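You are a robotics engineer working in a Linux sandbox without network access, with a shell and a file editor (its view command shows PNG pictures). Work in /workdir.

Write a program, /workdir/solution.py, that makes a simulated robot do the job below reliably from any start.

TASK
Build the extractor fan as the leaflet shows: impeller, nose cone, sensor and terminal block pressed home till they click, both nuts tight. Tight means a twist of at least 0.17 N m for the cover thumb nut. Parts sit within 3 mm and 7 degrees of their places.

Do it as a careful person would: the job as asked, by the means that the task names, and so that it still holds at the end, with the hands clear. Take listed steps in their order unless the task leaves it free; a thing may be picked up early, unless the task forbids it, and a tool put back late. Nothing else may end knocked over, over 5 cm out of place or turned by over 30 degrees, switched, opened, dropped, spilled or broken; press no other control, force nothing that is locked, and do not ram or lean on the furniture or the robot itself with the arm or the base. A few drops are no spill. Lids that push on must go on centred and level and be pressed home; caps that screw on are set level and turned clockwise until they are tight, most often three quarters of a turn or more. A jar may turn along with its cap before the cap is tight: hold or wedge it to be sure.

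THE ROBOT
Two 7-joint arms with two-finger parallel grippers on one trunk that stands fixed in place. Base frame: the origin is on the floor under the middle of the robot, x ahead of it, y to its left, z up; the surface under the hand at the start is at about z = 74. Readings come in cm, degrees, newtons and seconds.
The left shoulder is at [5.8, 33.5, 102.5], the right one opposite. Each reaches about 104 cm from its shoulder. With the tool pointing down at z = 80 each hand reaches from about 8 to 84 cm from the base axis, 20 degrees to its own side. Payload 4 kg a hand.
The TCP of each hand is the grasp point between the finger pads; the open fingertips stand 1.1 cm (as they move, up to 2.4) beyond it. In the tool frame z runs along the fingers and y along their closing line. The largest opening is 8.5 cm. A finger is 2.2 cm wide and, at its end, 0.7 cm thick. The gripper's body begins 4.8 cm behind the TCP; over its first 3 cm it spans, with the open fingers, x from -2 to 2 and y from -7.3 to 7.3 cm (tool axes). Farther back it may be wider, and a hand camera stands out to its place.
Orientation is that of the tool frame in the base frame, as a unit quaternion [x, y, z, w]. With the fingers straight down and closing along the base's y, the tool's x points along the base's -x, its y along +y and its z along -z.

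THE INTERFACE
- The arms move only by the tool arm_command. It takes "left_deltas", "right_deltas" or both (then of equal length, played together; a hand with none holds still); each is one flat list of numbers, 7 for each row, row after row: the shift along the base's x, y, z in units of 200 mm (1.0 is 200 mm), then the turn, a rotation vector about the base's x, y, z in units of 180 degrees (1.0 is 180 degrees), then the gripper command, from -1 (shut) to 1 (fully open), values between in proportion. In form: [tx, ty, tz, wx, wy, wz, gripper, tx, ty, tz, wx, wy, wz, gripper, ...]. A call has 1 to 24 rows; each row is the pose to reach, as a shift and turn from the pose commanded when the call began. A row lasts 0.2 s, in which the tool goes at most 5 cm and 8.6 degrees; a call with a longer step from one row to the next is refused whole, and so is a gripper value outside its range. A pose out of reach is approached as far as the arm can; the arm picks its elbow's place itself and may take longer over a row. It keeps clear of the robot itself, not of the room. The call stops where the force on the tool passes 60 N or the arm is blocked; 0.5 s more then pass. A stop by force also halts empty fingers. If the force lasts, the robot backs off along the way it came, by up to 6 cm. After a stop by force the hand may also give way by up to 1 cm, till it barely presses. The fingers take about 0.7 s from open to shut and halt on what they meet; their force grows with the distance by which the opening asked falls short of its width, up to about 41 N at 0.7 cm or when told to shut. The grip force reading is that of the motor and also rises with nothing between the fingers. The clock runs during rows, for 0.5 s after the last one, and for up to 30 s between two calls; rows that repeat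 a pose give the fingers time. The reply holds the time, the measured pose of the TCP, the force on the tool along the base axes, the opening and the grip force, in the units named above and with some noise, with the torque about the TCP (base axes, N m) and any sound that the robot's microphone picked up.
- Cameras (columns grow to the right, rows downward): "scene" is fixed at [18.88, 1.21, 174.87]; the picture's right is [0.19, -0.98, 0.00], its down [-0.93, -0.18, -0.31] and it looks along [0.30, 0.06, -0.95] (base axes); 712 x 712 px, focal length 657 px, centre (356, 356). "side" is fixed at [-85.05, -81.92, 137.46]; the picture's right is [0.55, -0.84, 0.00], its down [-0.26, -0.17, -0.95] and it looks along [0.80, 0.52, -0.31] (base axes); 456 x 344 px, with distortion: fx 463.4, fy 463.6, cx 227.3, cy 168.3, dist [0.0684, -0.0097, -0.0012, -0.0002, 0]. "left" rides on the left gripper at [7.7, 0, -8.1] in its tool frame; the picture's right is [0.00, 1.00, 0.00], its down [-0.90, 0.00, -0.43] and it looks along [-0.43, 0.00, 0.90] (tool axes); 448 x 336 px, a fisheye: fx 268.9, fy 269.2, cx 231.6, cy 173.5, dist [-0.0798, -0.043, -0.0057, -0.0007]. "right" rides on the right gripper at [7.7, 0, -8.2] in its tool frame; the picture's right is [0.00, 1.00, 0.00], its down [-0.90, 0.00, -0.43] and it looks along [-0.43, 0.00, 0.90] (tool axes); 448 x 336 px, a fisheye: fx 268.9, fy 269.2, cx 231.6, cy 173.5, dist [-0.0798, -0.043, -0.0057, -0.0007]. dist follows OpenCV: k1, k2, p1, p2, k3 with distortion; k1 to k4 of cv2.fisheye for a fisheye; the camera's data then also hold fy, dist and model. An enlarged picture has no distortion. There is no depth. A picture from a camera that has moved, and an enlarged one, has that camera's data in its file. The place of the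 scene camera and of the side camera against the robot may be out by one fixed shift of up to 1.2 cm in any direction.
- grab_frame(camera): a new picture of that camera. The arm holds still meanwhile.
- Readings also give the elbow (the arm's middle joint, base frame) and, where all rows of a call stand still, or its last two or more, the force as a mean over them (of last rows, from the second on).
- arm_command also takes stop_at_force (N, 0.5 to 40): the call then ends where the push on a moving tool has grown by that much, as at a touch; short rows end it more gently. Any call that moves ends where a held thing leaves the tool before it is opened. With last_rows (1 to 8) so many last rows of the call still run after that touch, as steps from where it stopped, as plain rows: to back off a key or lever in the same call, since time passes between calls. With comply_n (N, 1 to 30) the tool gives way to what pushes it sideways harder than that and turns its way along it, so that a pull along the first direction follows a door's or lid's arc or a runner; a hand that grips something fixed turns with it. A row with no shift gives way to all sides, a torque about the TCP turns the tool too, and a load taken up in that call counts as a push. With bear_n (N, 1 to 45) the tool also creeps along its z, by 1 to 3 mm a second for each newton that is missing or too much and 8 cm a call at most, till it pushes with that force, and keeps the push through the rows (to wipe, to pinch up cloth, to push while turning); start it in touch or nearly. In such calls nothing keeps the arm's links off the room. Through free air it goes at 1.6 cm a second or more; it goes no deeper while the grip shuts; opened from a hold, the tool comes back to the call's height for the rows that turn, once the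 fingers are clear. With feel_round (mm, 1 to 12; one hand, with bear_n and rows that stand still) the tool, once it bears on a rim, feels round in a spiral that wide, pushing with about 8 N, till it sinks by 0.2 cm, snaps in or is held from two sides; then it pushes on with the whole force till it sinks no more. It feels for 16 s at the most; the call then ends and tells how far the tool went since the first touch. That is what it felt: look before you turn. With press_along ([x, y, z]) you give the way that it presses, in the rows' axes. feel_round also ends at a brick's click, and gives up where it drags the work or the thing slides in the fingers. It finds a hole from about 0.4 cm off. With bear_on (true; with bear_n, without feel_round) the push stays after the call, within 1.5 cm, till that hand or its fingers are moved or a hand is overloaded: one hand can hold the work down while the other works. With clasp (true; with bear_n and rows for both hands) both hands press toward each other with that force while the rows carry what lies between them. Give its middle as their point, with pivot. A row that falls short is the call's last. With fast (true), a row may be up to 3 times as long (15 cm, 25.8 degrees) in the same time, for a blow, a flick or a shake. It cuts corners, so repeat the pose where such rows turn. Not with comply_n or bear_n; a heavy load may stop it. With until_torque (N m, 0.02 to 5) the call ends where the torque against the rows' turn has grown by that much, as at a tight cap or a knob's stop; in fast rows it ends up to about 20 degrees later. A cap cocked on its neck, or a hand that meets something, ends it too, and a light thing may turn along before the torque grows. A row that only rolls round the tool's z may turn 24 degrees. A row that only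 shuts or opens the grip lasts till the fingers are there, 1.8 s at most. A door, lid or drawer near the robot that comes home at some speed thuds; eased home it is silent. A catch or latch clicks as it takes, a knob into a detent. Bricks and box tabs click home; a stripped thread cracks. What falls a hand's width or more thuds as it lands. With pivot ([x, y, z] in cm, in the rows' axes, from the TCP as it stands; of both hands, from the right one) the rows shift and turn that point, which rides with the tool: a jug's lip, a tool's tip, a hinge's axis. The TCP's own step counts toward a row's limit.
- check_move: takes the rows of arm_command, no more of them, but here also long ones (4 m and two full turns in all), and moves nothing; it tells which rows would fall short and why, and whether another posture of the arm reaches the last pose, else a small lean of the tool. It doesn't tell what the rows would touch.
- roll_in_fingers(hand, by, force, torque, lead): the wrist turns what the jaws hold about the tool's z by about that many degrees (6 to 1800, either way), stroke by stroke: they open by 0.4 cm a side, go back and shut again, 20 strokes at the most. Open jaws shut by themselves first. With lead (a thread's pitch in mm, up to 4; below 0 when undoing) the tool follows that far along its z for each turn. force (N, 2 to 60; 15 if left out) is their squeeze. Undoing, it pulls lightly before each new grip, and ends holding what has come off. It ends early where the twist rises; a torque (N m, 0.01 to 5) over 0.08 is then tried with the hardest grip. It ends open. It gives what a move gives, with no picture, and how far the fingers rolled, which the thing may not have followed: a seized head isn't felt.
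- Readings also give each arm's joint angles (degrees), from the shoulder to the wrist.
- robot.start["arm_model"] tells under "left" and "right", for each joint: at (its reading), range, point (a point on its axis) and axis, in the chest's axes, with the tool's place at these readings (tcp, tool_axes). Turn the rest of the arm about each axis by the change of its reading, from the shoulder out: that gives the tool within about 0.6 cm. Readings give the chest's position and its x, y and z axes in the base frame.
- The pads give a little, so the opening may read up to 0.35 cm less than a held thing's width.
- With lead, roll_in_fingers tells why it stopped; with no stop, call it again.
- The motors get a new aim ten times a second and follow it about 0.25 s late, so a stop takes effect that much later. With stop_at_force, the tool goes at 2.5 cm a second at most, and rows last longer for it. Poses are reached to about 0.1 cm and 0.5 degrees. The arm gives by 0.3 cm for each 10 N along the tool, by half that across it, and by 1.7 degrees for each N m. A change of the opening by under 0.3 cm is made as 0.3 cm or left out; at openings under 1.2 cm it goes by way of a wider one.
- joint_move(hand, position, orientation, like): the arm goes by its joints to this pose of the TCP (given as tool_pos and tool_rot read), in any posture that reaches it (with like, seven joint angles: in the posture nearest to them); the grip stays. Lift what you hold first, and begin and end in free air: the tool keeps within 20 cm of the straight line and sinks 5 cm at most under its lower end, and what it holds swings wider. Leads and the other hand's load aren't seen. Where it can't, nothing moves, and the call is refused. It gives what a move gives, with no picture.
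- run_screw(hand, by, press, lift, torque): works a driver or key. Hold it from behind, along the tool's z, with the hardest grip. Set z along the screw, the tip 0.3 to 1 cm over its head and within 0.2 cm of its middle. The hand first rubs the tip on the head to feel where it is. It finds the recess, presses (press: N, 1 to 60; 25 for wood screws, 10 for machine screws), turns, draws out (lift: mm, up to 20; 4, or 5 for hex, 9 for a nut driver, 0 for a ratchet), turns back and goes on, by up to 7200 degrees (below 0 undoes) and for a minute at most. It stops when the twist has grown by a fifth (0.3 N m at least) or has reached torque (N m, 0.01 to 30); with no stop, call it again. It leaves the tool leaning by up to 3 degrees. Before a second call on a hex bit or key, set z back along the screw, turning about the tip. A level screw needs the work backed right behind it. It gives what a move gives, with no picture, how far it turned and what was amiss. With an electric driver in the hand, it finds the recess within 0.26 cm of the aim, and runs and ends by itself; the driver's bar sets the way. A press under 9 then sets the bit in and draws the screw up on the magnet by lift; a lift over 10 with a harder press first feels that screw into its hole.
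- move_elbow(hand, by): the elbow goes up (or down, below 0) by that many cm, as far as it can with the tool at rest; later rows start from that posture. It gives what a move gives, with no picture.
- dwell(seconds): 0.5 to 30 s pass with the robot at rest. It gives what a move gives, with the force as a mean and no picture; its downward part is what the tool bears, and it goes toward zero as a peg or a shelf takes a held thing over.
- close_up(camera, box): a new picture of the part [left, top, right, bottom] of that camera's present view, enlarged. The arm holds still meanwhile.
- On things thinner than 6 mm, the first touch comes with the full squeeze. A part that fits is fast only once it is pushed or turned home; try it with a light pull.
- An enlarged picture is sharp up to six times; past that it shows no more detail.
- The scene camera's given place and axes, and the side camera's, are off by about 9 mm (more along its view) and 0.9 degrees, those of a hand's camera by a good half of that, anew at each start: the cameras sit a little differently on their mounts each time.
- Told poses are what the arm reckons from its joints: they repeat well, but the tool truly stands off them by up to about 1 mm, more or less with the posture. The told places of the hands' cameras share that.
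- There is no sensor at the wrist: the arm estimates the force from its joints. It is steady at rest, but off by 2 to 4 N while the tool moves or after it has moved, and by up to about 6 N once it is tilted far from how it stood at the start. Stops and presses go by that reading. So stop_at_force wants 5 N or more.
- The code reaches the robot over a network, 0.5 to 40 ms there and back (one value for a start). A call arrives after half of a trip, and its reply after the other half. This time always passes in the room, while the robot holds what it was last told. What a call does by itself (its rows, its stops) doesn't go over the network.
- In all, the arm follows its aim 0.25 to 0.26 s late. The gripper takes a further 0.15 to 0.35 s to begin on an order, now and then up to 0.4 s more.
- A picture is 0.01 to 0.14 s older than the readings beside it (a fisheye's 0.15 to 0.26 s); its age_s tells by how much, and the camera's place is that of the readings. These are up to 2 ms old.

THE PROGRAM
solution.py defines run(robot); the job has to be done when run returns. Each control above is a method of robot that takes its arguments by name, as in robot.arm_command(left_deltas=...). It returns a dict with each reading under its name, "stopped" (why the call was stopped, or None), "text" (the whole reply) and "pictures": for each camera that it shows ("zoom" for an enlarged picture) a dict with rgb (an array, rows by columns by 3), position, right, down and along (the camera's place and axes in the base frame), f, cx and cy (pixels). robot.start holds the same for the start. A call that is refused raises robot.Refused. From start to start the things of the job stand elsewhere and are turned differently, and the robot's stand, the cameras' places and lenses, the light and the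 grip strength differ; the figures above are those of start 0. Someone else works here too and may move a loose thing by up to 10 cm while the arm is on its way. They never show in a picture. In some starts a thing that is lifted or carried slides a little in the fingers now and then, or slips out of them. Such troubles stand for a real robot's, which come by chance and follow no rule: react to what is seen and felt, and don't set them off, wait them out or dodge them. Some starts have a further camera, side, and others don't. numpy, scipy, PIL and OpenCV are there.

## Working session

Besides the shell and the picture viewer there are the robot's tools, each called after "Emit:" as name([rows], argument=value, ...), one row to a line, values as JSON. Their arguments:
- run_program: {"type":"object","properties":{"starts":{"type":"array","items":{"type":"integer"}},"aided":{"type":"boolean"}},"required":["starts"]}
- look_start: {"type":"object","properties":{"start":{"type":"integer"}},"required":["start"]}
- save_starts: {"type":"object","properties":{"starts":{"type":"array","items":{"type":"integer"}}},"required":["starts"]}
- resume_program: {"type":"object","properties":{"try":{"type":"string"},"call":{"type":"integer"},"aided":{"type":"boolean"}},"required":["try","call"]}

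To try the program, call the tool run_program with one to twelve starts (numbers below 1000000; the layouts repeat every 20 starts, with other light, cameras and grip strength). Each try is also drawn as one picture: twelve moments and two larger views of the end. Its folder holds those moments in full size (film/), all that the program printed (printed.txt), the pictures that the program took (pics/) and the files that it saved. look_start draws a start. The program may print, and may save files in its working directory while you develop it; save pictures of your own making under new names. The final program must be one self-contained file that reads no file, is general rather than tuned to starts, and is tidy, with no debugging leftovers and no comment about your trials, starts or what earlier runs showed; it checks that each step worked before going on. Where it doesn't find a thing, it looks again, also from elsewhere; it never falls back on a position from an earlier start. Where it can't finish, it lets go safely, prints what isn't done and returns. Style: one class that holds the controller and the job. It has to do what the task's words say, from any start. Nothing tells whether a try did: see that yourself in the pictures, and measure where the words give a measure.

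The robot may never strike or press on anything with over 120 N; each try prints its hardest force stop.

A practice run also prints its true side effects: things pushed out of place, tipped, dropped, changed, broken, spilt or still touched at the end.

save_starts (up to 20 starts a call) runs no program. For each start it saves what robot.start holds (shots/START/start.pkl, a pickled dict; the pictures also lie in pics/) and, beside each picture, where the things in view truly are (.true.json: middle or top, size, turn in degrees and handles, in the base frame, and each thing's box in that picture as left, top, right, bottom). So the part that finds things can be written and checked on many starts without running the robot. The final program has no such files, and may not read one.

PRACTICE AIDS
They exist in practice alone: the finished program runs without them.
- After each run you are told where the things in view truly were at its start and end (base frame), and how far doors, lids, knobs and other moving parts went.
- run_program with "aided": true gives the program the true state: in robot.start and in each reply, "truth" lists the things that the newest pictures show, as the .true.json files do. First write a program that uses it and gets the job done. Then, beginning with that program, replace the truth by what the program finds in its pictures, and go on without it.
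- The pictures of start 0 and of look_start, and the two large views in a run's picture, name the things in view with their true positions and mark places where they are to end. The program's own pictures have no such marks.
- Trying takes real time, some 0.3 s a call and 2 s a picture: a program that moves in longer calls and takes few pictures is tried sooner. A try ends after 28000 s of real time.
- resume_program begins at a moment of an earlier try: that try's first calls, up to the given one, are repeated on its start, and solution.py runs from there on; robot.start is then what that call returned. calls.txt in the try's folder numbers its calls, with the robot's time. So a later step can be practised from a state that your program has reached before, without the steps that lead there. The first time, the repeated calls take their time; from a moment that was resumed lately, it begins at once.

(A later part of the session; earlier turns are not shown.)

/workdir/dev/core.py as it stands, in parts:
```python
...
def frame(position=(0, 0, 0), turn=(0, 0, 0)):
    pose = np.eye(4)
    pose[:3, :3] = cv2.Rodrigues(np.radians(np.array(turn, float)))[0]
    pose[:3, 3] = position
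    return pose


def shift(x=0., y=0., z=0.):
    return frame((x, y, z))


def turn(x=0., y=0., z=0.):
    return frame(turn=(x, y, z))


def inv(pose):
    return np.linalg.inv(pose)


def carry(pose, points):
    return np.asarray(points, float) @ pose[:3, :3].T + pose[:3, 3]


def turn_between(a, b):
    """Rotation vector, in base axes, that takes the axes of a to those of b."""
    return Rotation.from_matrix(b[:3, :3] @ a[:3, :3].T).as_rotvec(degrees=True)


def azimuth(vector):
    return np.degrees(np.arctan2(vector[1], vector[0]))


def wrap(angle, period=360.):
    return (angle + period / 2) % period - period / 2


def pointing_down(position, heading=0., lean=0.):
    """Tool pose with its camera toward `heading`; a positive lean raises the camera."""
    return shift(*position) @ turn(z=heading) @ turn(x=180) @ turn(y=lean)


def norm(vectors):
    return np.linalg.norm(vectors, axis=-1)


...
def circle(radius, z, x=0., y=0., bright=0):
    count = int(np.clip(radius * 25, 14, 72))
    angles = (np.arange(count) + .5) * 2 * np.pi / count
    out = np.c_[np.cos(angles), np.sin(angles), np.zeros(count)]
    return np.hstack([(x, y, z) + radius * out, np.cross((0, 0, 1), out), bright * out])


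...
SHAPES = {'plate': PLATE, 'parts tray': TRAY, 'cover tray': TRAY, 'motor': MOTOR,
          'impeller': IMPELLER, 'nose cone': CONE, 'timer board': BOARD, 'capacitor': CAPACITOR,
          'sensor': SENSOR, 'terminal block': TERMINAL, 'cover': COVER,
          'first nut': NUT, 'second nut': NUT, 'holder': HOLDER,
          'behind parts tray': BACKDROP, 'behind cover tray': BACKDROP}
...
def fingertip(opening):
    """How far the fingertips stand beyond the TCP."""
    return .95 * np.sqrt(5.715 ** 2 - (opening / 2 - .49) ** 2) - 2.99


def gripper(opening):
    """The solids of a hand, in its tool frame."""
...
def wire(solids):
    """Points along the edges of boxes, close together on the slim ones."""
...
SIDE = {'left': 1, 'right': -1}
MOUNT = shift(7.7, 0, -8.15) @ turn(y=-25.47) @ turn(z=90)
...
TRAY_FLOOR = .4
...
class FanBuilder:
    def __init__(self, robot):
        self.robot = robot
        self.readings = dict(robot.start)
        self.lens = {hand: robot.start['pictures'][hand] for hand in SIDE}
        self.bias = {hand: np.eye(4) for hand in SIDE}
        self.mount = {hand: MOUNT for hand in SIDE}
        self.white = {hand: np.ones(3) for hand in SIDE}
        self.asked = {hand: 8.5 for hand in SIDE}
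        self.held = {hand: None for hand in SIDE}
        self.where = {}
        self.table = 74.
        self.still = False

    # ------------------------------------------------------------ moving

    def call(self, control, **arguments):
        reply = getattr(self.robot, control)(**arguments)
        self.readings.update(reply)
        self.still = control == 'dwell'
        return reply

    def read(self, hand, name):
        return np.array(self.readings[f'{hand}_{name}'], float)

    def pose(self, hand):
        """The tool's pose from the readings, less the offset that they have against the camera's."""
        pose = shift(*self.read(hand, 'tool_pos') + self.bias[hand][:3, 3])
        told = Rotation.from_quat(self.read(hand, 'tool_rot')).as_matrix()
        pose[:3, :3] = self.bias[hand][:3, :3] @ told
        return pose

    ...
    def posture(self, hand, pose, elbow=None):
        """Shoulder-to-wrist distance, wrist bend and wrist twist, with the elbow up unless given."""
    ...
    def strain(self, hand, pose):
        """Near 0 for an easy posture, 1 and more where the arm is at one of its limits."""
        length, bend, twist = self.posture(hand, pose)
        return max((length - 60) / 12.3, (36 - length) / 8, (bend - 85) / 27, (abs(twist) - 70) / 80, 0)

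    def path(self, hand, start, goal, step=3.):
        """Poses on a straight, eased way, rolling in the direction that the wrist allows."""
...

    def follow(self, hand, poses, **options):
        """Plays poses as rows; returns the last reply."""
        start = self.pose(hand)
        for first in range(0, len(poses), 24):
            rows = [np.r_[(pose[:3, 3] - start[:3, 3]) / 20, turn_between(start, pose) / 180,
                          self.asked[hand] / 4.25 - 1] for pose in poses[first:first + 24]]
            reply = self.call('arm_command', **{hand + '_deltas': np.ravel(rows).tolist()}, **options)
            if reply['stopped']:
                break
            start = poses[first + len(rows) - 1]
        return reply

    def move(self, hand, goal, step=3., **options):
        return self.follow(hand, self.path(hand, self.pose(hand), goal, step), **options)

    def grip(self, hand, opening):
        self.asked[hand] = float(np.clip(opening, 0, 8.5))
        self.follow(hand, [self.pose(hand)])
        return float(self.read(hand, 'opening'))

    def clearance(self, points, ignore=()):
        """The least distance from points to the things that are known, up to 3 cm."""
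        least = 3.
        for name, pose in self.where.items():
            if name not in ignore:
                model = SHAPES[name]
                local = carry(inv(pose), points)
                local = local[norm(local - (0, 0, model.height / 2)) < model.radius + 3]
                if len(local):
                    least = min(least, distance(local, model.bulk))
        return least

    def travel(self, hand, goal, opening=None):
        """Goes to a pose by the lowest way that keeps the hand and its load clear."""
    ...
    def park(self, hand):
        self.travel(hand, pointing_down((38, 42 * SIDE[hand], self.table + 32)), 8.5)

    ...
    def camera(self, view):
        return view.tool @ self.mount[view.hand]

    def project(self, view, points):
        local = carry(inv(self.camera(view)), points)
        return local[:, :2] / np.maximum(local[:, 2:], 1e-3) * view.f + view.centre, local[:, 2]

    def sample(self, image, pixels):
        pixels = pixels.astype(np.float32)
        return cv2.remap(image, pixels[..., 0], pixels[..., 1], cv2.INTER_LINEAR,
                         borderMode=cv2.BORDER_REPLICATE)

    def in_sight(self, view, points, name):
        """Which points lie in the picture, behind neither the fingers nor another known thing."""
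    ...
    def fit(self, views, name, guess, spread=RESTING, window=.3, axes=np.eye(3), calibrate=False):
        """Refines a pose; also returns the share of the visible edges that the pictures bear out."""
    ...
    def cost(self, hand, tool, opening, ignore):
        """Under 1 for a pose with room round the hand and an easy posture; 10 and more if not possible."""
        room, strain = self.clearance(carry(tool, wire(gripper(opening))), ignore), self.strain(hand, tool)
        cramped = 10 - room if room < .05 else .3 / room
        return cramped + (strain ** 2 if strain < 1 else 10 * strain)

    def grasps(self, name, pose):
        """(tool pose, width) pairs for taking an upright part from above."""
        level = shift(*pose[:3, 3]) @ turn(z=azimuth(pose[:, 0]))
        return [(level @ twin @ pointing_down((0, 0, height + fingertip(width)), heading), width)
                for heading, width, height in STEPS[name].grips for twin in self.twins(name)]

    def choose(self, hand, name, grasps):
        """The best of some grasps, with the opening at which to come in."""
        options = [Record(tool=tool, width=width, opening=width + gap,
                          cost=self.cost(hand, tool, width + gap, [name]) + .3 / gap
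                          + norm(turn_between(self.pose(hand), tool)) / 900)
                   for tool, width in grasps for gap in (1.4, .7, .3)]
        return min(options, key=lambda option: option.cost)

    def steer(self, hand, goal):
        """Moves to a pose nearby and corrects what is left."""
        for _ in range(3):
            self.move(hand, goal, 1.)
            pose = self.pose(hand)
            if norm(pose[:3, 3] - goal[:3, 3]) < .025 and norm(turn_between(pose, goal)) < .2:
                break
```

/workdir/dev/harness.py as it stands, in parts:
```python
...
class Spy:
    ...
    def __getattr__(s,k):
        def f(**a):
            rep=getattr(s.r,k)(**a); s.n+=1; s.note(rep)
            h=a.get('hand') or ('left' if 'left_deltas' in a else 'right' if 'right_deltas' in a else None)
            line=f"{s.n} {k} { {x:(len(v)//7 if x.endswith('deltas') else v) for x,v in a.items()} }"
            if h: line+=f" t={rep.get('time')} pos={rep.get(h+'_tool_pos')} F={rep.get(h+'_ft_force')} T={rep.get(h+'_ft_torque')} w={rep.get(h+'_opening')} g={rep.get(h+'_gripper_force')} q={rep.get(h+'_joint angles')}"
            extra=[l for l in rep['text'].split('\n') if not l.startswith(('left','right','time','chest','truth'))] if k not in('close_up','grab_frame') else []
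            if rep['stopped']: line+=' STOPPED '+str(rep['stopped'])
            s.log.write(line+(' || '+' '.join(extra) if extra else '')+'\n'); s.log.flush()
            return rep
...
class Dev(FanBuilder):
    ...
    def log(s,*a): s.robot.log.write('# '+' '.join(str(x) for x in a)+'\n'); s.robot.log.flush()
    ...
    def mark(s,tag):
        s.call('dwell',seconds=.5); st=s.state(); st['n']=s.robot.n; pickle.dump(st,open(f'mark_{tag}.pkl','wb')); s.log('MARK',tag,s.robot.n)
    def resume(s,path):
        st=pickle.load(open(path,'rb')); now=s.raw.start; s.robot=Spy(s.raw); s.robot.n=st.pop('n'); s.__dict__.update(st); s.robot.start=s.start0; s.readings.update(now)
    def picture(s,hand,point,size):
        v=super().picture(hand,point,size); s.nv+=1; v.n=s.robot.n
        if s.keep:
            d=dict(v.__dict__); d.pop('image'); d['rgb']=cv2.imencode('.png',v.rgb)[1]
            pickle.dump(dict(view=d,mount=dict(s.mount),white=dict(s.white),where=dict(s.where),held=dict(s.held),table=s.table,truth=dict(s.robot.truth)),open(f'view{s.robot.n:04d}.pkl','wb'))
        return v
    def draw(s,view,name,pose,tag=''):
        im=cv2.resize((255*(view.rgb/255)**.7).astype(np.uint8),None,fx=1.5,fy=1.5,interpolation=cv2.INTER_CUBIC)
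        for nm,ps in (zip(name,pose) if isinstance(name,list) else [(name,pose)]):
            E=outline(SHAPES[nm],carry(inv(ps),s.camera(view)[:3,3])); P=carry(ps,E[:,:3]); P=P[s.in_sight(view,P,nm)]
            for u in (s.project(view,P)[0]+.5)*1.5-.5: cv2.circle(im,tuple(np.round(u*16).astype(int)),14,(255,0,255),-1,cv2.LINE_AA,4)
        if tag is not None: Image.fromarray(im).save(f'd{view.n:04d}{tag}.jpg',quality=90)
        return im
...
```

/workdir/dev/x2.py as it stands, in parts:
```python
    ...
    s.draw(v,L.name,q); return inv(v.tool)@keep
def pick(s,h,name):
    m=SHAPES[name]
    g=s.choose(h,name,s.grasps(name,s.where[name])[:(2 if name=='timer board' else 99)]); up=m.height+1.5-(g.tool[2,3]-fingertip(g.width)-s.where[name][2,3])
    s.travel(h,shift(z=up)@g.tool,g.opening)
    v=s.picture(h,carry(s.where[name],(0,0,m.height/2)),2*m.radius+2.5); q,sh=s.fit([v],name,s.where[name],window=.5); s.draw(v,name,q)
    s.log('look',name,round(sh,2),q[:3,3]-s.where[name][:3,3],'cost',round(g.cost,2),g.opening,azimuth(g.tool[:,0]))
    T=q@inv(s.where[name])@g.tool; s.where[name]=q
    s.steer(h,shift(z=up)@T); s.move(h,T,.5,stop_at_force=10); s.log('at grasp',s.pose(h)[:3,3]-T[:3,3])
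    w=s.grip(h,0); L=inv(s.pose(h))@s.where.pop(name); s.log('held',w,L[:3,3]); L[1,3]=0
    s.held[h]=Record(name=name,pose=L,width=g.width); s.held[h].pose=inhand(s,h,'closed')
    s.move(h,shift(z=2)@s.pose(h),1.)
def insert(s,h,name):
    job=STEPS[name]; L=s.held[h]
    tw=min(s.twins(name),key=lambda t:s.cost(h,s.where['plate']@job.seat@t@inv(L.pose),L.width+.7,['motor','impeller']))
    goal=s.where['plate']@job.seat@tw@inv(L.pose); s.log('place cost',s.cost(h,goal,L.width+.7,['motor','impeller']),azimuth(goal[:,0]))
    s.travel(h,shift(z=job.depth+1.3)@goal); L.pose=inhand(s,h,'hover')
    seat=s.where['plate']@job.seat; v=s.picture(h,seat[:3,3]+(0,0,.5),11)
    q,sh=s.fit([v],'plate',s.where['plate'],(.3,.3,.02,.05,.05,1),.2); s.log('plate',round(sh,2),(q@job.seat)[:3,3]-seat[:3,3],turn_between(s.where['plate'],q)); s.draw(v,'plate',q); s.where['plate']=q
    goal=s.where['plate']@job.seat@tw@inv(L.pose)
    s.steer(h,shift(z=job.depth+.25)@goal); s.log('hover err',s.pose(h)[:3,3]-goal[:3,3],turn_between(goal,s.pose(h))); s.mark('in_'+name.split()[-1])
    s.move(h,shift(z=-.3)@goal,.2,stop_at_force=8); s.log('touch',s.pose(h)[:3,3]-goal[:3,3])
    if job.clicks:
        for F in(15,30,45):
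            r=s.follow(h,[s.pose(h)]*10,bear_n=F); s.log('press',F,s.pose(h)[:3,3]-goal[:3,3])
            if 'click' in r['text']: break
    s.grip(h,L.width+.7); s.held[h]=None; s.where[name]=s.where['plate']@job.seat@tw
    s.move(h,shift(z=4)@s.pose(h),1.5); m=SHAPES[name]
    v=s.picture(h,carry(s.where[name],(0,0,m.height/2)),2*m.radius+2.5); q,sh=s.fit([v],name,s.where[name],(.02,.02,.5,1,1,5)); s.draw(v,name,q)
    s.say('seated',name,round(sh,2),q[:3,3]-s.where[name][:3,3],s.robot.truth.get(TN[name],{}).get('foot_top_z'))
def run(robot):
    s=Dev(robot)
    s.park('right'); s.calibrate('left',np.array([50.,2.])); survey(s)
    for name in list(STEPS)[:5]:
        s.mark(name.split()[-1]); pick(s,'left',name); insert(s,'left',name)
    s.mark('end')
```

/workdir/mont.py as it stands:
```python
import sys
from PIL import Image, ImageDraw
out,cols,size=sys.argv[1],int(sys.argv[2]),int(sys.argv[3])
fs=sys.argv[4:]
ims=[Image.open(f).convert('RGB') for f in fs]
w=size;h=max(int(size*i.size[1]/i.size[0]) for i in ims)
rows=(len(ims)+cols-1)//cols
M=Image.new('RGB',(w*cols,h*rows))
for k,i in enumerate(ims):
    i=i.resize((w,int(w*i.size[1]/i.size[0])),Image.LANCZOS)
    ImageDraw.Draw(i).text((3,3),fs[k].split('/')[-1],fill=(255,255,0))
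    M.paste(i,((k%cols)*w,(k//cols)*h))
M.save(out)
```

```bash
cd /workdir && python3 - <<'E'
s=open('dev/core.py').read()
def rep(a,b):
    global s
    assert s.count(a)==1,(a,s.count(a)); s=s.replace(a,b)
rep('''        self.still = False

''','''        self.still = False
        self.aim = {hand: self.pose(hand) for hand in SIDE}

''')
a=s.index('    def follow(self'); b=s.index('    def clearance(')
s=s[:a]+'''    def follow(self, hand, poses, **options):
        """Plays poses as rows and keeps track of the commanded pose; returns the last reply."""
        for first in range(0, len(poses), 24):
            start, batch = self.aim[hand], poses[first:first + 24]
            rows = [np.r_[(pose[:3, 3] - start[:3, 3]) / 20, turn_between(start, pose) / 180,
                          self.asked[hand] / 4.25 - 1] for pose in batch]
            reply = self.call('arm_command', **{hand + '_deltas': np.ravel(rows).tolist()}, **options)
            aim, reached = batch[-1].copy(), self.pose(hand)
            offset, twist = reached[:3, 3] - aim[:3, 3], turn_between(aim, reached)
            if reply['stopped'] or norm(offset) > .4:
                way = aim[:3, 3] - start[:3, 3]
                along = way * (way @ offset) / max(way @ way, 1e-9)
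                aim = shift(*along) @ aim if norm(offset - along) < .2 and norm(twist) < 1 else reached
            else:
                aim = frame(aim[:3, 3] + .2 * offset, .2 * twist) @ frame(-aim[:3, 3]) @ aim
            self.aim[hand] = aim
            if reply['stopped']:
                break
        return reply

    def move(self, hand, goal, step=3., **options):
        return self.follow(hand, self.path(hand, self.aim[hand], goal, step), **options)

    def grip(self, hand, opening):
        self.asked[hand] = float(np.clip(opening, 0, 8.5))
        self.follow(hand, [self.aim[hand]])
        return float(self.read(hand, 'opening'))

'''+s[b:]
rep('''        start = self.pose(hand)
        for height''','''        start = self.aim[hand]
        for height''')
rep('''(bend - 85) / 27,''','''(bend - 85) / 27, (35 - bend) / 25,
                  ''')
a=s.index('    def steer(self')
s=s[:a]+'''    def lying(self, name, pose):
        """For a part on its side: its frame spun so that x points down, its half sizes and its length."""
        axis = pose[:3, 2] * (1, 1, 0) / norm(pose[:2, 2])
        spun = shift(*pose[:3, 3])
        spun[:3, :3] = np.c_[(0, 0, -1), np.cross(axis, (0, 0, -1)), axis]
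        return (spun, *carry(inv(spun) @ pose, SHAPES[name].edges[:, :3]).max(0))

    def slanted_grasps(self, name, pose):
        """Grasps of a lying part that lean over its top end, so that a quarter turn stands it up."""
        spun, depth, half, length = self.lying(name, pose)
        tip = pointing_down((min(depth - .7, .5), 0, max(.44 * length, 1.1)), 0, 60)
        return [(spun @ tip @ shift(z=-fingertip(2 * half)), 2 * half)]

    def flat_grasps(self, name, pose):
        """Grasps of a lying part from straight above, across it or lengthwise."""
        spun, depth, half, length = self.lying(name, pose)
        middle = carry(spun, (0, 0, length / 2))
        return [(pointing_down(middle + (0, 0, height - depth + fingertip(width)), azimuth(spun[:, 2]) + heading)
                 @ shift(x=aside), width)
                for heading, width in ((0, 2 * half), (180, 2 * half), (90, length), (270, length))
                for height in (.2, .45) for aside in (0, -.45, .45)]

    def free_spot(self, hand, name, lean):
        """A tool pose that sets the load down on a clear part of the tray, and its cost."""
        load, tray = self.held[hand], self.where['parts tray']
        points = carry(load.pose, SHAPES[name].edges[:, :3])
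        options = []
        for x in np.linspace(-6, 6, 4):
            for y in np.linspace(-9, 9, 5):
                spot = carry(tray, (x, y, 1.))
                if self.clearance(spot + circle(2, 0)[:, :3], [name]) < 1.5:
                    continue
                for heading in range(-150, 151, 30):
                    tool = pointing_down((0, 0, 0), heading, lean)
                    turned = carry(tool, points)
                    tool[:3, 3] = (*spot[:2] - turned[:, :2].mean(0), self.table + TRAY_FLOOR - turned[:, 2].min())
                    if self.strain(hand, tool) < 1:
                        options.append(Record(tool=tool, cost=self.cost(hand, tool, load.width + 1.4, [name])))
        return sorted(options, key=lambda option: option.cost)

    def marks(self, view, name, pose):
        """The share of a part's top face that is not of its body's colour; None if out of sight."""
        model = SHAPES[name]
        half = model.solids[0].outer
        grid = np.meshgrid(np.linspace(-.3, .3, 7) * half[0], np.linspace(-.8, .8, 60) * half[1], model.height)
        points = carry(pose, np.stack(grid, -1).reshape(-1, 3))
        toward = self.camera(view)[:3, 3] - points.mean(0)
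        seen = self.in_sight(view, points, name)
        if pose[:3, 2] @ toward / norm(toward) < .3 or seen.mean() < .6:
            return None
        rgb = self.sample(cv2.GaussianBlur(view.rgb, (0, 0), 1.2), self.project(view, points[seen])[0][None])[0]
        rgb = rgb / self.white[view.hand]
        redness = (rgb[:, 0] - rgb[:, 2]) / (rgb.sum(1) + 30)
        return float(np.mean(redness < .55 * np.percentile(redness, 85)))
'''
open('dev/core.py','w').write(s)
h=open('dev/harness.py').read()
h=h.replace("    def picture(s,hand","""    def follow(s,hand,poses,**o):
        r=super().follow(hand,poses,**o); s.log('  e',s.pose(hand)[:3,3]-poses[-1][:3,3],turn_between(poses[-1],s.pose(hand)),'post',np.round(s.posture(hand,s.pose(hand))),'elbow',s.read(hand,'elbow')); return r
    def picture(s,hand""")
h=h.replace("            if rep['stopped']: line+=' STOPPED '+str(rep['stopped'])\n","")
h=h.replace("s.__dict__.update(st); s.robot.start=s.start0; s.readings.update(now)","s.__dict__.update(st); s.robot.start=s.start0; s.readings.update(now)\n        if 'aim' not in st: s.aim={h:s.pose(h) for h in SIDE}")
open('dev/harness.py','w').write(h)
x=open('dev/x2.py').read()
x=x[:x.index('def run(')].replace("s.steer(h,shift(z=up)@T)","s.move(h,shift(z=up)@T)").replace("s.steer(h,shift(z=job.depth+.25)@goal)","s.move(h,shift(z=job.depth+.25)@goal,1.)")
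x=x.replace("def pick(s,h,name):","def pick(s,h,name,grasps=None):").replace("g=s.choose(h,name,s.grasps(name,s.where[name])[:(2 if name=='timer board' else 99)]); up=m.height+1.5-(g.tool[2,3]-fingertip(g.width)-s.where[name][2,3])","g=s.choose(h,name,(grasps or s.grasps)(name,s.where[name])); up=carry(s.where[name],m.edges[:,:3])[:,2].max()+1.5-carry(g.tool,wire(gripper(g.width)))[:,2].min()")
x=x.replace("s.log('held',w,L[:3,3]); L[1,3]=0","s.log('held',w,L[:3,3]); L[1,3]-=carry(L,(0,0,m.height/2))[1]")
x=x.replace("s.move(h,shift(z=2)@s.pose(h),1.)","s.move(h,shift(z=2)@s.aim[h],1.)").replace("shift(z=4)@s.pose(h)","shift(z=4)@s.aim[h]")
x=x.replace("""        for F in(15,30,45):
            r=s.follow(h,[s.pose(h)]*10,bear_n=F); s.log('press',F,s.pose(h)[:3,3]-goal[:3,3])
            if 'click' in r['text']: break""","""        for F in(20,30,40):
            r=s.move(h,shift(z=-1.6)@goal,.2,stop_at_force=F); s.log('press',F,s.pose(h)[:3,3]-goal[:3,3])
            if 'snap' in r['text']: break""")
open('dev/xlib.py','w').write(x)
E
cat > mk.sh <<'E'
#!/bin/bash
# mk.sh files... : core + harness + experiment files -> solution.py
cd /workdir; (sed '/^def run(robot)/,$d' dev/core.py; cat dev/harness.py; for f in "$@"; do cat dev/$f; done) > solution.py; python3 -c "import solution"
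E
cat > dev/x3.py <<'E'

def top_end(s,h,name):
    m=SHAPES[name]; mid=shift(z=m.height/2)
    for rel in ([0,180] if name=='sensor' else [0,90,180,270]):
        P=s.where[name]@mid@turn(x=rel)@inv(mid); hd=wrap(azimuth(P[:,2])); hd2=np.clip(hd,-140,110)
        c=carry(P,(0,0,m.height/2)); tool=pointing_down(c+(0,0,6),hd2); eye=c+np.r_[np.cos(np.radians(hd)),np.sin(np.radians(hd)),0]*11+(0,0,14.15)
        tool[:3,3]+=eye-(tool@MOUNT)[:3,3]
        s.travel(h,tool,8.5); v=s.picture(h,c,6); q,sh=s.fit([v],name,P); s.draw(v,name,q); f=s.marks(v,name,q); s.log('face',rel,hd,sh,f)
        if f and f>.12: s.where[name]=q; return
def put(s,h,tool):
    L=s.held[h]; s.travel(h,shift(z=1.5)@tool); s.move(h,shift(z=-.3)@tool,.2,stop_at_force=6); s.log('down',s.pose(h)[:3,3]-tool[:3,3])
    s.where[L.name]=s.pose(h)@L.pose; s.grip(h,L.width+1.4); s.held[h]=None; s.move(h,shift(z=3)@s.aim[h],1.)
def run(robot):
    s=Dev(robot); s.resume('/workdir/runs/009_start0/mark_end.pkl'); h='left'
    for name in('sensor','terminal block'):
        top_end(s,h,name); s.mark('top_'+name[:3])
        g=s.choose(h,name,s.slanted_grasps(name,s.where[name])); s.log('slant cost',g.cost,s.posture(h,g.tool))
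        if g.cost>5:
            pick(s,h,name,s.flat_grasps); o=s.free_spot(h,name,0)
            def after(o):
                return s.choose(h,name,s.slanted_grasps(name,o.tool@s.held[h].pose)).cost+o.cost
            o=min(o,key=after); s.log('flat turn',after(o)); put(s,h,o.tool)
        pick(s,h,name,s.slanted_grasps); o=s.free_spot(h,name,60); s.log('spots',[(round(a.cost,2),round(azimuth(a.tool[:,0])),a.tool[:3,3],np.round(s.posture(h,a.tool))) for a in o[:3]])
        put(s,h,o[0].tool); P=s.where[name]; s.log('stood',P[:3,2]); s.where[name]=shift(*P[:2,3],s.table+.4)@turn(z=azimuth(P[:,0])); s.mark('up_'+name[:3])
        pick(s,h,name); insert(s,h,name)
    s.park('left'); s.mark('end')
E
./mk.sh xlib.py x3.py
```

```text
(no output)
```

Emit:
resume_program(try="009_start0", call=162, aided=true)

```text
start 0: the program ran to its end; ended at 379 s after 100 calls; force stops 0; side effects: none; picture: runs/010_start0/film.png
truly, at the start (base frame, cm): fan back plate middle [41.8, 0.3, 78.1], turned -76.0 degrees; fan motor middle [35.1, 22.1, 76.3], turned -88.0 degrees; timer board middle [52.1, 22.7, 76.5], turned -88.0 degrees; capacitor middle [53.3, 26.5, 76.3], turned 18.0 degrees; fan cover middle [48.4, -25.7, 78.6], turned 172.0 degrees; impeller middle [34.6, 32.9, 75.7], turned -161.0 degrees; nose cone middle [41.4, 24.6, 75.1], turned 37.0 degrees; humidity sensor middle [43.0, 37.3, 75.0], turned -102.0 degrees; terminal block middle [50.0, 31.3, 75.0], turned 28.0 degrees; cover thumb nut middle [33.4, -16.5, 75.5], turned -1.0 degrees; cover thumb nut middle [31.8, -30.0, 75.5], turned -60.0 degrees; fan parts tray middle [44.4, 28.5, 74.7], turned -88.0 degrees; fan leaflet middle [78.0, 11.9, 87.3], turned -104.0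 degrees; fan cover tray middle [44.3, -26.1, 74.6], turned -101.0 degrees
truly, at the end (base frame, cm): fan back plate middle [41.8, 0.4, 78.1], turned -76.0 degrees; fan motor middle [41.8, 0.4, 76.4], turned -140.0 degrees; timer board middle [44.6, -5.6, 76.6], turned -76.0 degrees; capacitor middle [35.9, 5.3, 76.4], turned 64.0 degrees; fan cover middle [48.4, -25.7, 78.6], turned 172.0 degrees; impeller middle [41.8, 0.4, 78.5], turned -145.0 degrees; nose cone middle [41.8, 0.4, 80.0], turned -37.0 degrees; humidity sensor middle [40.7, 6.7, 76.2], turned 103.0 degrees; terminal block middle [35.7, -1.2, 76.0], turned 104.0 degrees; cover thumb nut middle [33.4, -16.5, 75.5], turned -1.0 degrees; cover thumb nut middle [31.8, -30.0, 75.5], turned -60.0 degrees; fan parts tray middle [44.4, 28.5, 74.7], turned -88.0 degrees; fan cover tray middle [44.3, -26.1, 74.6], turned -101.0 degrees
seated sensor 0.85 [-0.012 -0.017  0.146] [74.5, 77.9]
seated terminal block 0.95 [ 0.022  0.002 -0.019] [74.5, 77.5]
```

```bash
cd /workdir && grep -v -e ' dwell' -e close_up runs/010_start0/log.txt | sed 's/arm_command //; s/left_deltas/L/; s/ T=\[[^]]*\]//; s/the force on the tool changed.*got/F/' | cut -c1-250 | head -150; python3 mont.py v.png 6 315 $(ls runs/010_start0/d*.jpg)
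```

```text
163 {'L': 15} t=236.8 pos=[46.25, 38.18, 81.04] F=[0.9, 0.1, -0.3] w=8.47 g=0.0 q=[-18.8, 34.1, -15.9, 112.1, 15.2, 35.9, -21.9]
#   e [0.044 0.066 0.026] [ 0.     0.172 -0.21 ] post [42. 38. 30.] elbow [ 28.01  41.11 137.41]
# face 0 15.241319764136051 0.8904109589041096 0.0
166 {'L': 24} t=243.4 pos=[38.48, 39.2, 80.97] F=[-0.4, 0.4, 0.4] w=8.47 g=0.1 q=[-50.4, 41.4, -57.1, 125.1, 53.7, 43.5, 92.4]
167 {'L': 1} t=244.1 pos=[38.24, 39.31, 81.03] F=[1.1, 1.4, -0.7] w=8.47 g=0.0 q=[-51.2, 41.7, -58.1, 125.5, 54.4, 44.1, 95.9]
#   e [-0.016 -0.028  0.03 ] [ 0.007  0.119 -0.007] post [  34.   31. -121.] elbow [ 22.62  55.1  134.21]
# face 180 -164.75868023586395 0.9672131147540983 0.25476190476190474
# MARK top_sen 170
# slant cost 21.89814429219192 (np.float64(21.432375615162798), np.float64(44.2577568626369), np.float64(-14.981040472506473))
171 {'L': 11} t=249.2 pos=[43.19, 36.81, 79.47] F=[-1.5, 2.5, -1.0] w=4.8 g=0.0 q=[-32.7, 38.8, -38.0, 118.6, 41.1, 36.1, 41.1]
#   e [ 0.033 -0.075  0.076] [-0.007 -0.357 -0.012] post [ 38.  32. -53.] elbow [ 27.59  47.61 135.51]
# look sensor 1.0 [ 0.031  0.039 -0.001] cost 0.68 4.780392887452722 -74.86665264128237
174 {'L': 1} t=251.1 pos=[43.16, 36.81, 79.48] F=[-1.6, 2.5, -0.9] w=4.8 g=0.2 q=[-32.7, 38.8, -38.1, 118.6, 41.1, 36.1, 41.2]
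#   e [-0.007 -0.045  0.092] [ 0.134 -0.246 -0.254] post [ 38.  32. -53.] elbow [ 27.49  47.61 135.49]
175 {'L': 6, 'stop_at_force': 10} t=252.8 pos=[43.27, 36.87, 77.16] F=[0.2, 0.0, -1.1] w=4.8 g=0.1 q=[-30.5, 41.6, -34.9, 118.9, 43.8, 33.3, 39.1]
#   e [ 0.103  0.015 -0.016] [ 0.139  0.327 -0.253] post [ 38.  29. -51.] elbow [ 29.49  47.61 134.19]
# at grasp [ 0.103  0.015 -0.016]
176 {'L': 1} t=254.6 pos=[43.25, 36.88, 77.17] F=[0.4, 1.1, -0.3] w=3.41 g=40.1 q=[-30.5, 41.5, -34.8, 118.9, 43.7, 33.2, 38.9]
#   e [ 0.062  0.022 -0.003] [0.111 0.262 0.119] post [ 38.  29. -51.] elbow [ 29.49  47.61 134.19]
# held 3.41 [-0.438 -1.615  2.176]
# closed sensor 0.98 shift in tool [-0.019 -0.063  0.005] [0.181 2.589 0.012]
# closed sensor 0.96 shift in tool [-0.084 -0.051  0.095] [-0.132  2.35  -0.097]
179 {'L': 3} t=256.9 pos=[43.19, 36.88, 79.18] F=[1.2, 0.5, -2.2] w=3.41 g=40.4 q=[-33.1, 39.6, -38.6, 118.2, 41.7, 36.8, 40.5]
#   e [-0.059 -0.019  0.013] [-0.006  0.126  0.244] post [ 38.  32. -53.] elbow [ 27.89  48.11 135.09]
# flat turn 0.5162197827190714
180 {'L': 12} t=261.1 pos=[45.07, 26.46, 78.7] F=[0.0, 2.0, -1.2] w=3.41 g=40.7 q=[-1.6, 36.3, -15.8, 115.1, 18.8, 31.0, -27.5]
#   e [ 0.014 -0.026 -0.011] [ 0.2   -0.132  0.219] post [40. 33. 35.] elbow [ 30.69  34.28 136.5 ]
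181 {'L': 12, 'stop_at_force': 6} t=264.0 pos=[45.03, 26.5, 77.17] F=[0.2, -0.4, 1.0] w=3.41 g=40.8 q=[-0.8, 38.1, -14.6, 115.7, 19.7, 28.5, -28.1] || stopped in row 12 (left hand): F
#   e [-0.026  0.014  0.259] [ 0.314 -0.132  0.105] post [40. 31. 37.] elbow [ 31.81  33.9  135.7 ]
# down [-0.026  0.014 -0.041]
182 {'L': 1} t=265.1 pos=[45.03, 26.5, 77.17] F=[0.4, -0.6, 0.7] w=4.75 g=0.1 q=[-0.8, 38.1, -14.6, 115.7, 19.7, 28.5, -28.1]
#   e [-0.026  0.015  0.   ] [ 0.314 -0.132  0.105] post [40. 31. 37.] elbow [ 31.81  33.9  135.7 ]
183 {'L': 4} t=266.4 pos=[44.99, 26.48, 80.17] F=[-0.5, 0.3, -0.7] w=4.75 g=0.1 q=[-2.3, 34.4, -16.6, 114.6, 17.7, 33.3, -26.5]
#   e [-0.061 -0.008  0.   ] [ 0.252 -0.105  0.084] post [41. 35. 34.] elbow [ 29.59  34.51 137.29]
184 {'L': 15} t=270.0 pos=[44.6, 25.57, 79.8] F=[-0.5, 2.1, -0.6] w=3.37 g=0.1 q=[14.8, 45.7, -23.7, 105.1, 47.5, 62.4, 21.2]
#   e [0.023 0.005 0.034] [-0.209  0.118  0.184] post [ 46.  60. -25.] elbow [ 35.11  25.88 132.11]
# look sensor 0.86 [ 0.068 -0.002 -0.   ] cost 0.43 3.4168744662264987 -89.95881778489311
187 {'L': 1} t=271.8 pos=[44.6, 25.58, 79.78] F=[0.8, 0.9, 0.8] w=3.37 g=0.2 q=[14.9, 45.6, -23.7, 105.4, 47.7, 62.2, 21.2]
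#   e [-0.023  0.025  0.041] [-0.091  0.256 -0.19 ] post [ 45.  60. -25.] elbow [ 35.01  25.9  132.1 ]
188 {'L': 7, 'stop_at_force': 10} t=273.8 pos=[44.62, 25.56, 77.09] F=[-0.7, -0.1, 1.4] w=3.37 g=0.0 q=[15.8, 48.7, -22.2, 105.7, 49.7, 59.4, 18.7]
#   e [-0.003  0.005 -0.005] [-0.112  0.277 -0.268] post [ 45.  57. -22.] elbow [ 36.39  25.   130.41]
# at grasp [-0.003  0.005 -0.005]
189 {'L': 1} t=275.1 pos=[44.62, 25.55, 77.1] F=[-0.4, 0.0, 1.7] w=2.0 g=40.2 q=[15.8, 48.7, -22.2, 105.7, 49.7, 59.5, 18.7]
#   e [-0.002 -0.006  0.006] [-0.09   0.222 -0.214] post [ 45.  57. -22.] elbow [ 36.39  25.   130.41]
# held 2.0 [-1.283 -0.001  3.193]
# closed sensor 0.8 shift in tool [ 0.054 -0.065 -0.004] [-0.331  1.48   1.545]
# closed sensor 0.87 shift in tool [ 0.124 -0.052 -0.095] [-0.514  1.765  1.421]
192 {'L': 3} t=277.4 pos=[44.69, 25.57, 79.15] F=[-1.4, -0.6, 0.8] w=2.0 g=41.0 q=[15.2, 46.3, -23.2, 105.4, 48.1, 61.5, 20.8]
#   e [0.083 0.006 0.037] [-0.093 -0.002 -0.091] post [ 45.  59. -24.] elbow [ 35.4   25.7  131.71]
# spots [(np.float64(1.28), -120, array([45.777, 24.518, 77.101]), array([  56.,   79., -149.]))]
193 {'L': 17} t=281.4 pos=[45.81, 24.39, 78.51] F=[-1.6, 2.1, -0.5] w=2.0 g=40.7 q=[-44.3, 84.1, -62.0, 80.8, 15.3, 75.5, 112.0]
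#   e [ 0.037 -0.011 -0.019] [0.136 0.282 0.028] post [  56.   80. -148.] elbow [ 35.31  62.79 107.4 ]
194 {'L': 12, 'stop_at_force': 6} t=284.3 pos=[45.74, 24.38, 77.05] F=[-0.1, 4.9, 1.4] w=2.0 g=41.2 q=[-44.1, 85.4, -61.2, 80.3, 16.1, 74.9, 112.8] || stopped in row 12 (left hand): F
#   e [-0.033 -0.021  0.321] [0.3   0.31  0.014] post [  56.   79. -149.] elbow [ 35.51  62.82 106.4 ]
# down [-0.033 -0.021  0.021]
195 {'L': 1} t=285.4 pos=[45.74, 24.38, 77.05] F=[-0.2, 5.2, 0.8] w=3.48 g=0.0 q=[-44.1, 85.4, -61.2, 80.3, 16.1, 74.9, 112.8]
#   e [-0.034 -0.021  0.   ] [0.3   0.31  0.014] post [  56.   79. -149.] elbow [ 35.51  62.82 106.4 ]
196 {'L': 4} t=286.8 pos=[45.8, 24.46, 80.13] F=[-0.5, 3.0, -0.7] w=3.48 g=0.1 q=[-44.6, 82.4, -62.7, 81.3, 14.4, 76.1, 111.2]
#   e [0.033 0.063 0.08 ] [0.29  0.162 0.04 ] post [  56.   81. -147.] elbow [ 35.    62.9  108.59]
# stood [-0.003  0.012  1.   ]
# MARK up_sen 197
198 {'L': 11} t=290.7 pos=[44.75, 22.47, 81.66] F=[-1.3, 2.3, -0.9] w=3.48 g=0.0 q=[-13.5, 39.4, -42.3, 112.4, 39.1, 43.2, 65.8]
#   e [ 0.049 -0.036 -0.007] [ 0.17  -0.275 -0.047] post [ 42.  38. -81.] elbow [ 31.49  39.9  135.29]
# look sensor 1.0 [-0.002  0.025  0.001] cost 0.39 3.4 -117.82760927267402
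201 {'L': 1} t=292.5 pos=[44.75, 22.48, 81.64] F=[1.9, 2.5, 0.5] w=3.48 g=0.0 q=[-13.9, 39.7, -42.8, 112.3, 39.4, 43.4, 67.3]
#   e [ 0.048 -0.065 -0.032] [ 0.132 -0.217  0.25 ] post [ 42.  38. -83.] elbow [ 31.61  40.02 135.19]
202 {'L': 8, 'stop_at_force': 10} t=294.6 pos=[44.71, 22.5, 78.91] F=[-1.4, 0.6, -0.1] w=3.48 g=0.1 q=[-12.0, 42.6, -39.9, 113.2, 42.4, 40.0, 65.6]
#   e [ 0.008 -0.045  0.018] [ 0.059  0.138 -0.162] post [ 41.  34. -81.] elbow [ 33.39  39.49 133.71]
# at grasp [ 0.008 -0.045  0.018]
203 {'L': 1} t=296.0 pos=[44.7, 22.5, 78.91] F=[-1.4, 0.9, 0.0] w=2.0 g=40.3 q=[-12.0, 42.6, -39.9, 113.2, 42.4, 40.0, 65.6]
#   e [-0.004 -0.036  0.014] [ 0.047  0.11  -0.13 ] post [ 41.  34. -81.] elbow [ 33.4   39.59 133.69]
# held 2.0 [-0.042  0.009  4.536]
# closed sensor 0.84 shift in tool [-0.003 -0.013 -0.001] [-0.707  0.921 -0.656]
# closed sensor 0.89 shift in tool [ 0.03  -0.004 -0.065] [-0.878  0.709 -0.7  ]
206 {'L': 3} t=298.2 pos=[44.73, 22.51, 80.92] F=[0.9, 0.7, -2.4] w=2.0 g=41.2 q=[-13.6, 40.6, -42.2, 112.4, 40.0, 42.8, 67.6]
#   e [-0.02   0.004  0.001] [-0.085  0.119 -0.194] post [ 42.  37. -83.] elbow [ 32.21  39.99 134.71]
# place cost 0.7245027802613041 -76.32118994568216
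207 {'L': 12} t=301.2 pos=[40.61, 6.52, 81.27] F=[-0.1, 1.2, 1.0] w=2.0 g=40.6 q=[17.9, 39.4, -30.1, 105.6, 29.2, 43.3, 12.3]
#   e [-0.123  0.006 -0.061] [ 0.015  0.027 -0.327] post [ 45.  41. -22.] elbow [ 31.41  25.4  135.2 ]
# hover sensor 0.92 shift in tool [0.11  0.026 0.   ] [-0.52   1.425 -0.685]
# hover sensor 0.89 shift in tool [0.012 0.039 0.19 ] [-0.599  2.232 -0.491]
# plate 0.9 [-0.01   0.001 -0.003] [-0.007 -0.    -0.035]
211 {'L': 2} t=303.4 pos=[40.73, 6.53, 80.27] F=[-1.0, 2.5, 0.7] w=2.0 g=40.5 q=[19.7, 40.7, -28.6, 105.1, 30.5, 43.3, 11.3]
#   e [0.045 0.011 0.013] [-0.111  0.03  -0.038] post [ 46.  41. -21.] elbow [ 31.8   24.4  134.59]
# hover err [0.045 0.011 1.263] [-0.111  0.03  -0.038]
# MARK in_sensor 212
213 {'L': 11, 'stop_at_force': 8} t=307.2 pos=[40.69, 6.48, 79.14] F=[0.6, -0.7, 1.8] w=2.0 g=40.5 q=[20.4, 41.8, -27.7, 105.6, 31.3, 41.6, 10.4] || stopped in row 11 (left hand): F
#   e [ 0.005 -0.039  0.433] [-0.111  0.03  -0.038] post [ 45.  40. -20.] elbow [ 32.31  23.91 133.99]
# touch [ 0.005 -0.039  0.133]
214 {'L': 12, 'stop_at_force': 20} t=309.4 pos=[40.68, 6.49, 79.13] F=[-0.4, 0.9, 3.1] w=2.0 g=40.7 q=[20.4, 41.8, -27.7, 105.6, 31.2, 41.7, 10.5] || stopped in row 8 (left hand): F
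#   e [-0.005 -0.029  1.723] [-0.111  0.03  -0.038] post [ 45.  39. -20.] elbow [ 32.3  23.8 134. ]
# press 20 [-0.005 -0.029  0.123]
215 {'L': 12, 'stop_at_force': 30} t=312.3 pos=[40.68, 6.57, 79.01] F=[-1.0, 2.6, 1.3] w=2.0 g=40.9 q=[20.0, 41.8, -27.7, 106.1, 31.2, 40.8, 10.7] || heard: snap stopped in row 12 (left hand): F
#   e [-0.005  0.051  1.603] [-0.594 -0.028  0.119] post [ 45.  39. -20.] elbow [ 32.29  24.   134.11]
# press 30 [-0.005  0.051  0.003]
216 {'L': 1} t=313.4 pos=[40.68, 6.55, 79.0] F=[-0.8, 2.8, 0.3] w=2.68 g=0.1 q=[20.4, 41.9, -27.5, 105.7, 31.2, 41.5, 10.6]
#   e [-0.007  0.03  -0.01 ] [-0.04   0.117  0.125] post [ 45.  39. -20.] elbow [ 32.4   23.81 134.01]
217 {'L': 4} t=314.7 pos=[40.66, 6.5, 82.99] F=[-0.1, 2.8, -2.2] w=2.68 g=0.0 q=[18.6, 37.9, -30.3, 103.9, 28.0, 47.1, 13.3]
#   e [-0.026 -0.026 -0.018] [-0.03   0.094  0.028] post [ 46.  45. -22.] elbow [ 30.5   25.41 135.89]
# seated sensor 0.85 [-0.012 -0.017  0.146] [74.5, 77.9]
220 {'L': 15} t=319.4 pos=[51.54, 28.34, 80.87] F=[-0.4, 1.4, 0.4] w=8.47 g=0.1 q=[-11.3, 40.8, -26.0, 101.7, 24.7, 43.3, 34.5]
#   e [ 0.043  0.037 -0.118] [ 0.088  0.082 -0.064] post [ 47.  43. -37.] elbow [ 32.62  38.92 134.5 ]
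# face 0 -62.06737133365772 1.0 0.5714285714285714
# MARK top_ter 223
# slant cost 0.3475522219845998 (np.float64(54.57971400584962), np.float64(70.69809096795646), np.float64(-20.749508985538334))
224 {'L': 5} t=323.1 pos=[50.5, 30.35, 79.65] F=[0.5, 0.6, -0.3] w=4.4 g=0.0 q=[8.8, 51.9, -15.0, 85.2, 32.8, 71.8, 22.9]
#   e [ 0.053 -0.016 -0.01 ] [-0.069 -0.171  0.092] post [ 55.  73. -22.] elbow [ 38.71  28.49 128.59]
# look terminal block 0.83 [ 0.007  0.052 -0.001] cost 0.35 4.360073222563944 -61.915933314305065
227 {'L': 1} t=325.0 pos=[50.48, 30.45, 79.68] F=[-0.2, -0.5, 0.1] w=4.4 g=0.0 q=[8.7, 51.8, -15.0, 85.4, 32.8, 71.6, 22.9]
#   e [0.062 0.03  0.047] [-0.029 -0.149 -0.058] post [ 55.  73. -22.] elbow [ 38.71  28.59 128.61]
228 {'L': 7, 'stop_at_force': 10} t=326.9 pos=[50.43, 30.48, 77.1] F=[0.3, 1.1, 2.1] w=4.4 g=0.0 q=[9.1, 54.3, -14.3, 85.8, 33.6, 69.0, 21.7]
#   e [ 0.012  0.06  -0.021] [-0.029 -0.149 -0.058] post [ 55.  70. -21.] elbow [ 39.69  28.19 127.2 ]
# at grasp [ 0.012  0.06  -0.021]
229 {'L': 1} t=328.2 pos=[50.44, 30.45, 77.11] F=[0.4, 2.2, 1.1] w=2.99 g=40.6 q=[9.1, 54.3, -14.3, 85.8, 33.6, 69.0, 21.7]
#   e [ 0.019  0.018 -0.007] [-0.023 -0.12  -0.046] post [ 55.  70. -21.] elbow [ 39.7  28.2 127.1]
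# held 2.99 [-1.073  0.04   3.096]
# closed terminal block 0.98 shift in tool [-0.006 -0.016 -0.005] [0.174 0.972 0.141]
# closed terminal block 0.98 shift in tool [ 0.065 -0.013 -0.092] [0.146 1.253 0.041]
232 {'L': 3} t=330.5 pos=[50.43, 30.43, 79.2] F=[1.1, 0.1, -0.7] w=2.99 g=40.4 q=[8.9, 52.2, -14.7, 85.5, 32.8, 71.1, 22.7]
#   e [-0.021  0.016  0.068] [ 0.039 -0.054 -0.013] post [ 55.  73. -22.] elbow [ 38.9   28.41 128.4 ]
# spots [(np.float64(1.15), -120, array([54.446, 32.863, 76.913]), array([  67.,  100., -143.])), (np.float64(1.17), -120, array([54.28 , 36.86 , 76.913]), array([  68.,  105., -144.])), (np.float64(1.21), -90, array([53.222, 37.138, 76.913]), array(
233 {'L': 19} t=334.9 pos=[54.43, 32.75, 78.28] F=[-2.2, 1.7, -0.6] w=2.99 g=40.7 q=[-37.0, 85.7, -52.9, 49.9, 8.4, 97.2, 123.7]
#   e [-0.02   0.032 -0.064] [-0.085 -0.098  0.13 ] post [  67.  100. -142.] elbow [ 39.    58.9  106.11]
234 {'L': 12, 'stop_at_force': 6} t=338.0 pos=[54.46, 32.72, 76.91] F=[-1.7, 4.7, 0.6] w=2.99 g=40.7 q=[-36.9, 87.4, -53.9, 49.0, 10.1, 97.0, 123.7] || stopped in row 12 (left hand): F
#   e [0.01  0.002 0.366] [-0.134 -0.012  0.102] post [  67.  100. -143.] elbow [ 39.09  58.91 104.9 ]
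# down [0.01  0.002 0.066]
235 {'L': 1} t=339.1 pos=[54.46, 32.72, 76.9] F=[-1.5, 4.8, -0.1] w=4.36 g=0.1 q=[-36.9, 87.4, -53.9, 49.0, 10.1, 97.0, 123.7]
#   e [ 0.011  0.001 -0.01 ] [-0.134 -0.012  0.102] post [  67.  100. -143.] elbow [ 39.09  58.91 104.9 ]
236 {'L': 4} t=340.4 pos=[54.37, 32.7, 79.86] F=[0.3, 2.4, -1.9] w=4.36 g=0.1 q=[-37.5, 84.6, -54.6, 50.7, 8.9, 97.8, 122.1]
#   e [-0.081 -0.019 -0.048] [-0.022  0.04   0.032] post [  66.  101. -142.] elbow [ 38.7   59.11 107.  ]
# stood [0.005 0.017 1.   ]
# MARK up_ter 237
238 {'L': 12} t=344.4 pos=[53.41, 30.86, 81.22] F=[0.2, -0.1, -0.3] w=4.36 g=0.0 q=[-21.4, 45.3, -38.3, 98.1, 35.3, 49.2, 87.3]
#   e [0.002 0.005 0.014] [-0.247 -0.075  0.245] post [  49.   45. -100.] elbow [ 33.32  44.39 132.39]
# look terminal block 1.0 [-0.001 -0.018  0.004] cost 0.54 4.4 -119.93531909302915
241 {'L': 1} t=346.2 pos=[53.42, 30.86, 81.23] F=[-0.6, 0.5, -0.1] w=4.36 g=0.0 q=[-20.9, 45.3, -38.0, 97.9, 35.5, 49.5, 87.0]
#   e [0.006 0.01  0.025] [ 0.294 -0.012  0.127] post [ 49.  45. -99.] elbow [ 33.4   44.19 132.38]
242 {'L': 7, 'stop_at_force': 10} t=348.2 pos=[53.41, 30.87, 78.48] F=[-0.1, 1.3, 0.4] w=4.36 g=0.0 q=[-19.7, 47.7, -36.0, 98.9, 37.6, 46.1, 85.4]
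#   e [-0.004  0.02  -0.045] [0.393 0.046 0.127] post [ 48.  42. -98.] elbow [ 34.9   44.   131.11]
# at grasp [-0.004  0.02  -0.045]
243 {'L': 1} t=349.3 pos=[53.41, 30.88, 78.48] F=[0.0, 1.3, 0.5] w=2.99 g=40.9 q=[-19.7, 47.7, -36.0, 98.9, 37.6, 46.1, 85.3]
#   e [-0.003  0.026 -0.036] [0.314 0.037 0.101] post [ 48.  42. -98.] elbow [ 34.9   44.   131.11]
# held 2.99 [ 0.046 -0.035  4.109]
# closed terminal block 0.77 shift in tool [-0.027 -0.023 -0.002] [-0.105  1.089  0.025]
# closed terminal block 0.76 shift in tool [ 0.026 -0.015 -0.103] [-0.019  0.709  0.011]
246 {'L': 3} t=351.6 pos=[53.38, 30.84, 80.5] F=[1.7, 2.1, -3.0] w=2.99 g=40.3 q=[-20.5, 45.9, -37.4, 98.3, 36.0, 48.5, 86.6]
#   e [-0.022 -0.031 -0.004] [0.145 0.043 0.074] post [ 49.  44. -99.] elbow [ 33.81  44.08 132.1 ]
# place cost 0.4896057673817929 14.605324829876883
247 {'L': 24} t=357.1 pos=[35.77, -1.33, 83.5] F=[0.3, 1.7, -0.9] w=2.99 g=40.5 q=[45.8, 34.8, -3.4, 101.4, 1.2, 44.4, -63.7]
248 {'L': 2} t=358.0 pos=[35.76, -1.27, 80.85] F=[-0.7, 2.3, -0.8] w=2.99 g=40.9 q=[46.0, 37.5, -3.1, 102.7, 1.2, 40.4, -64.0]
```

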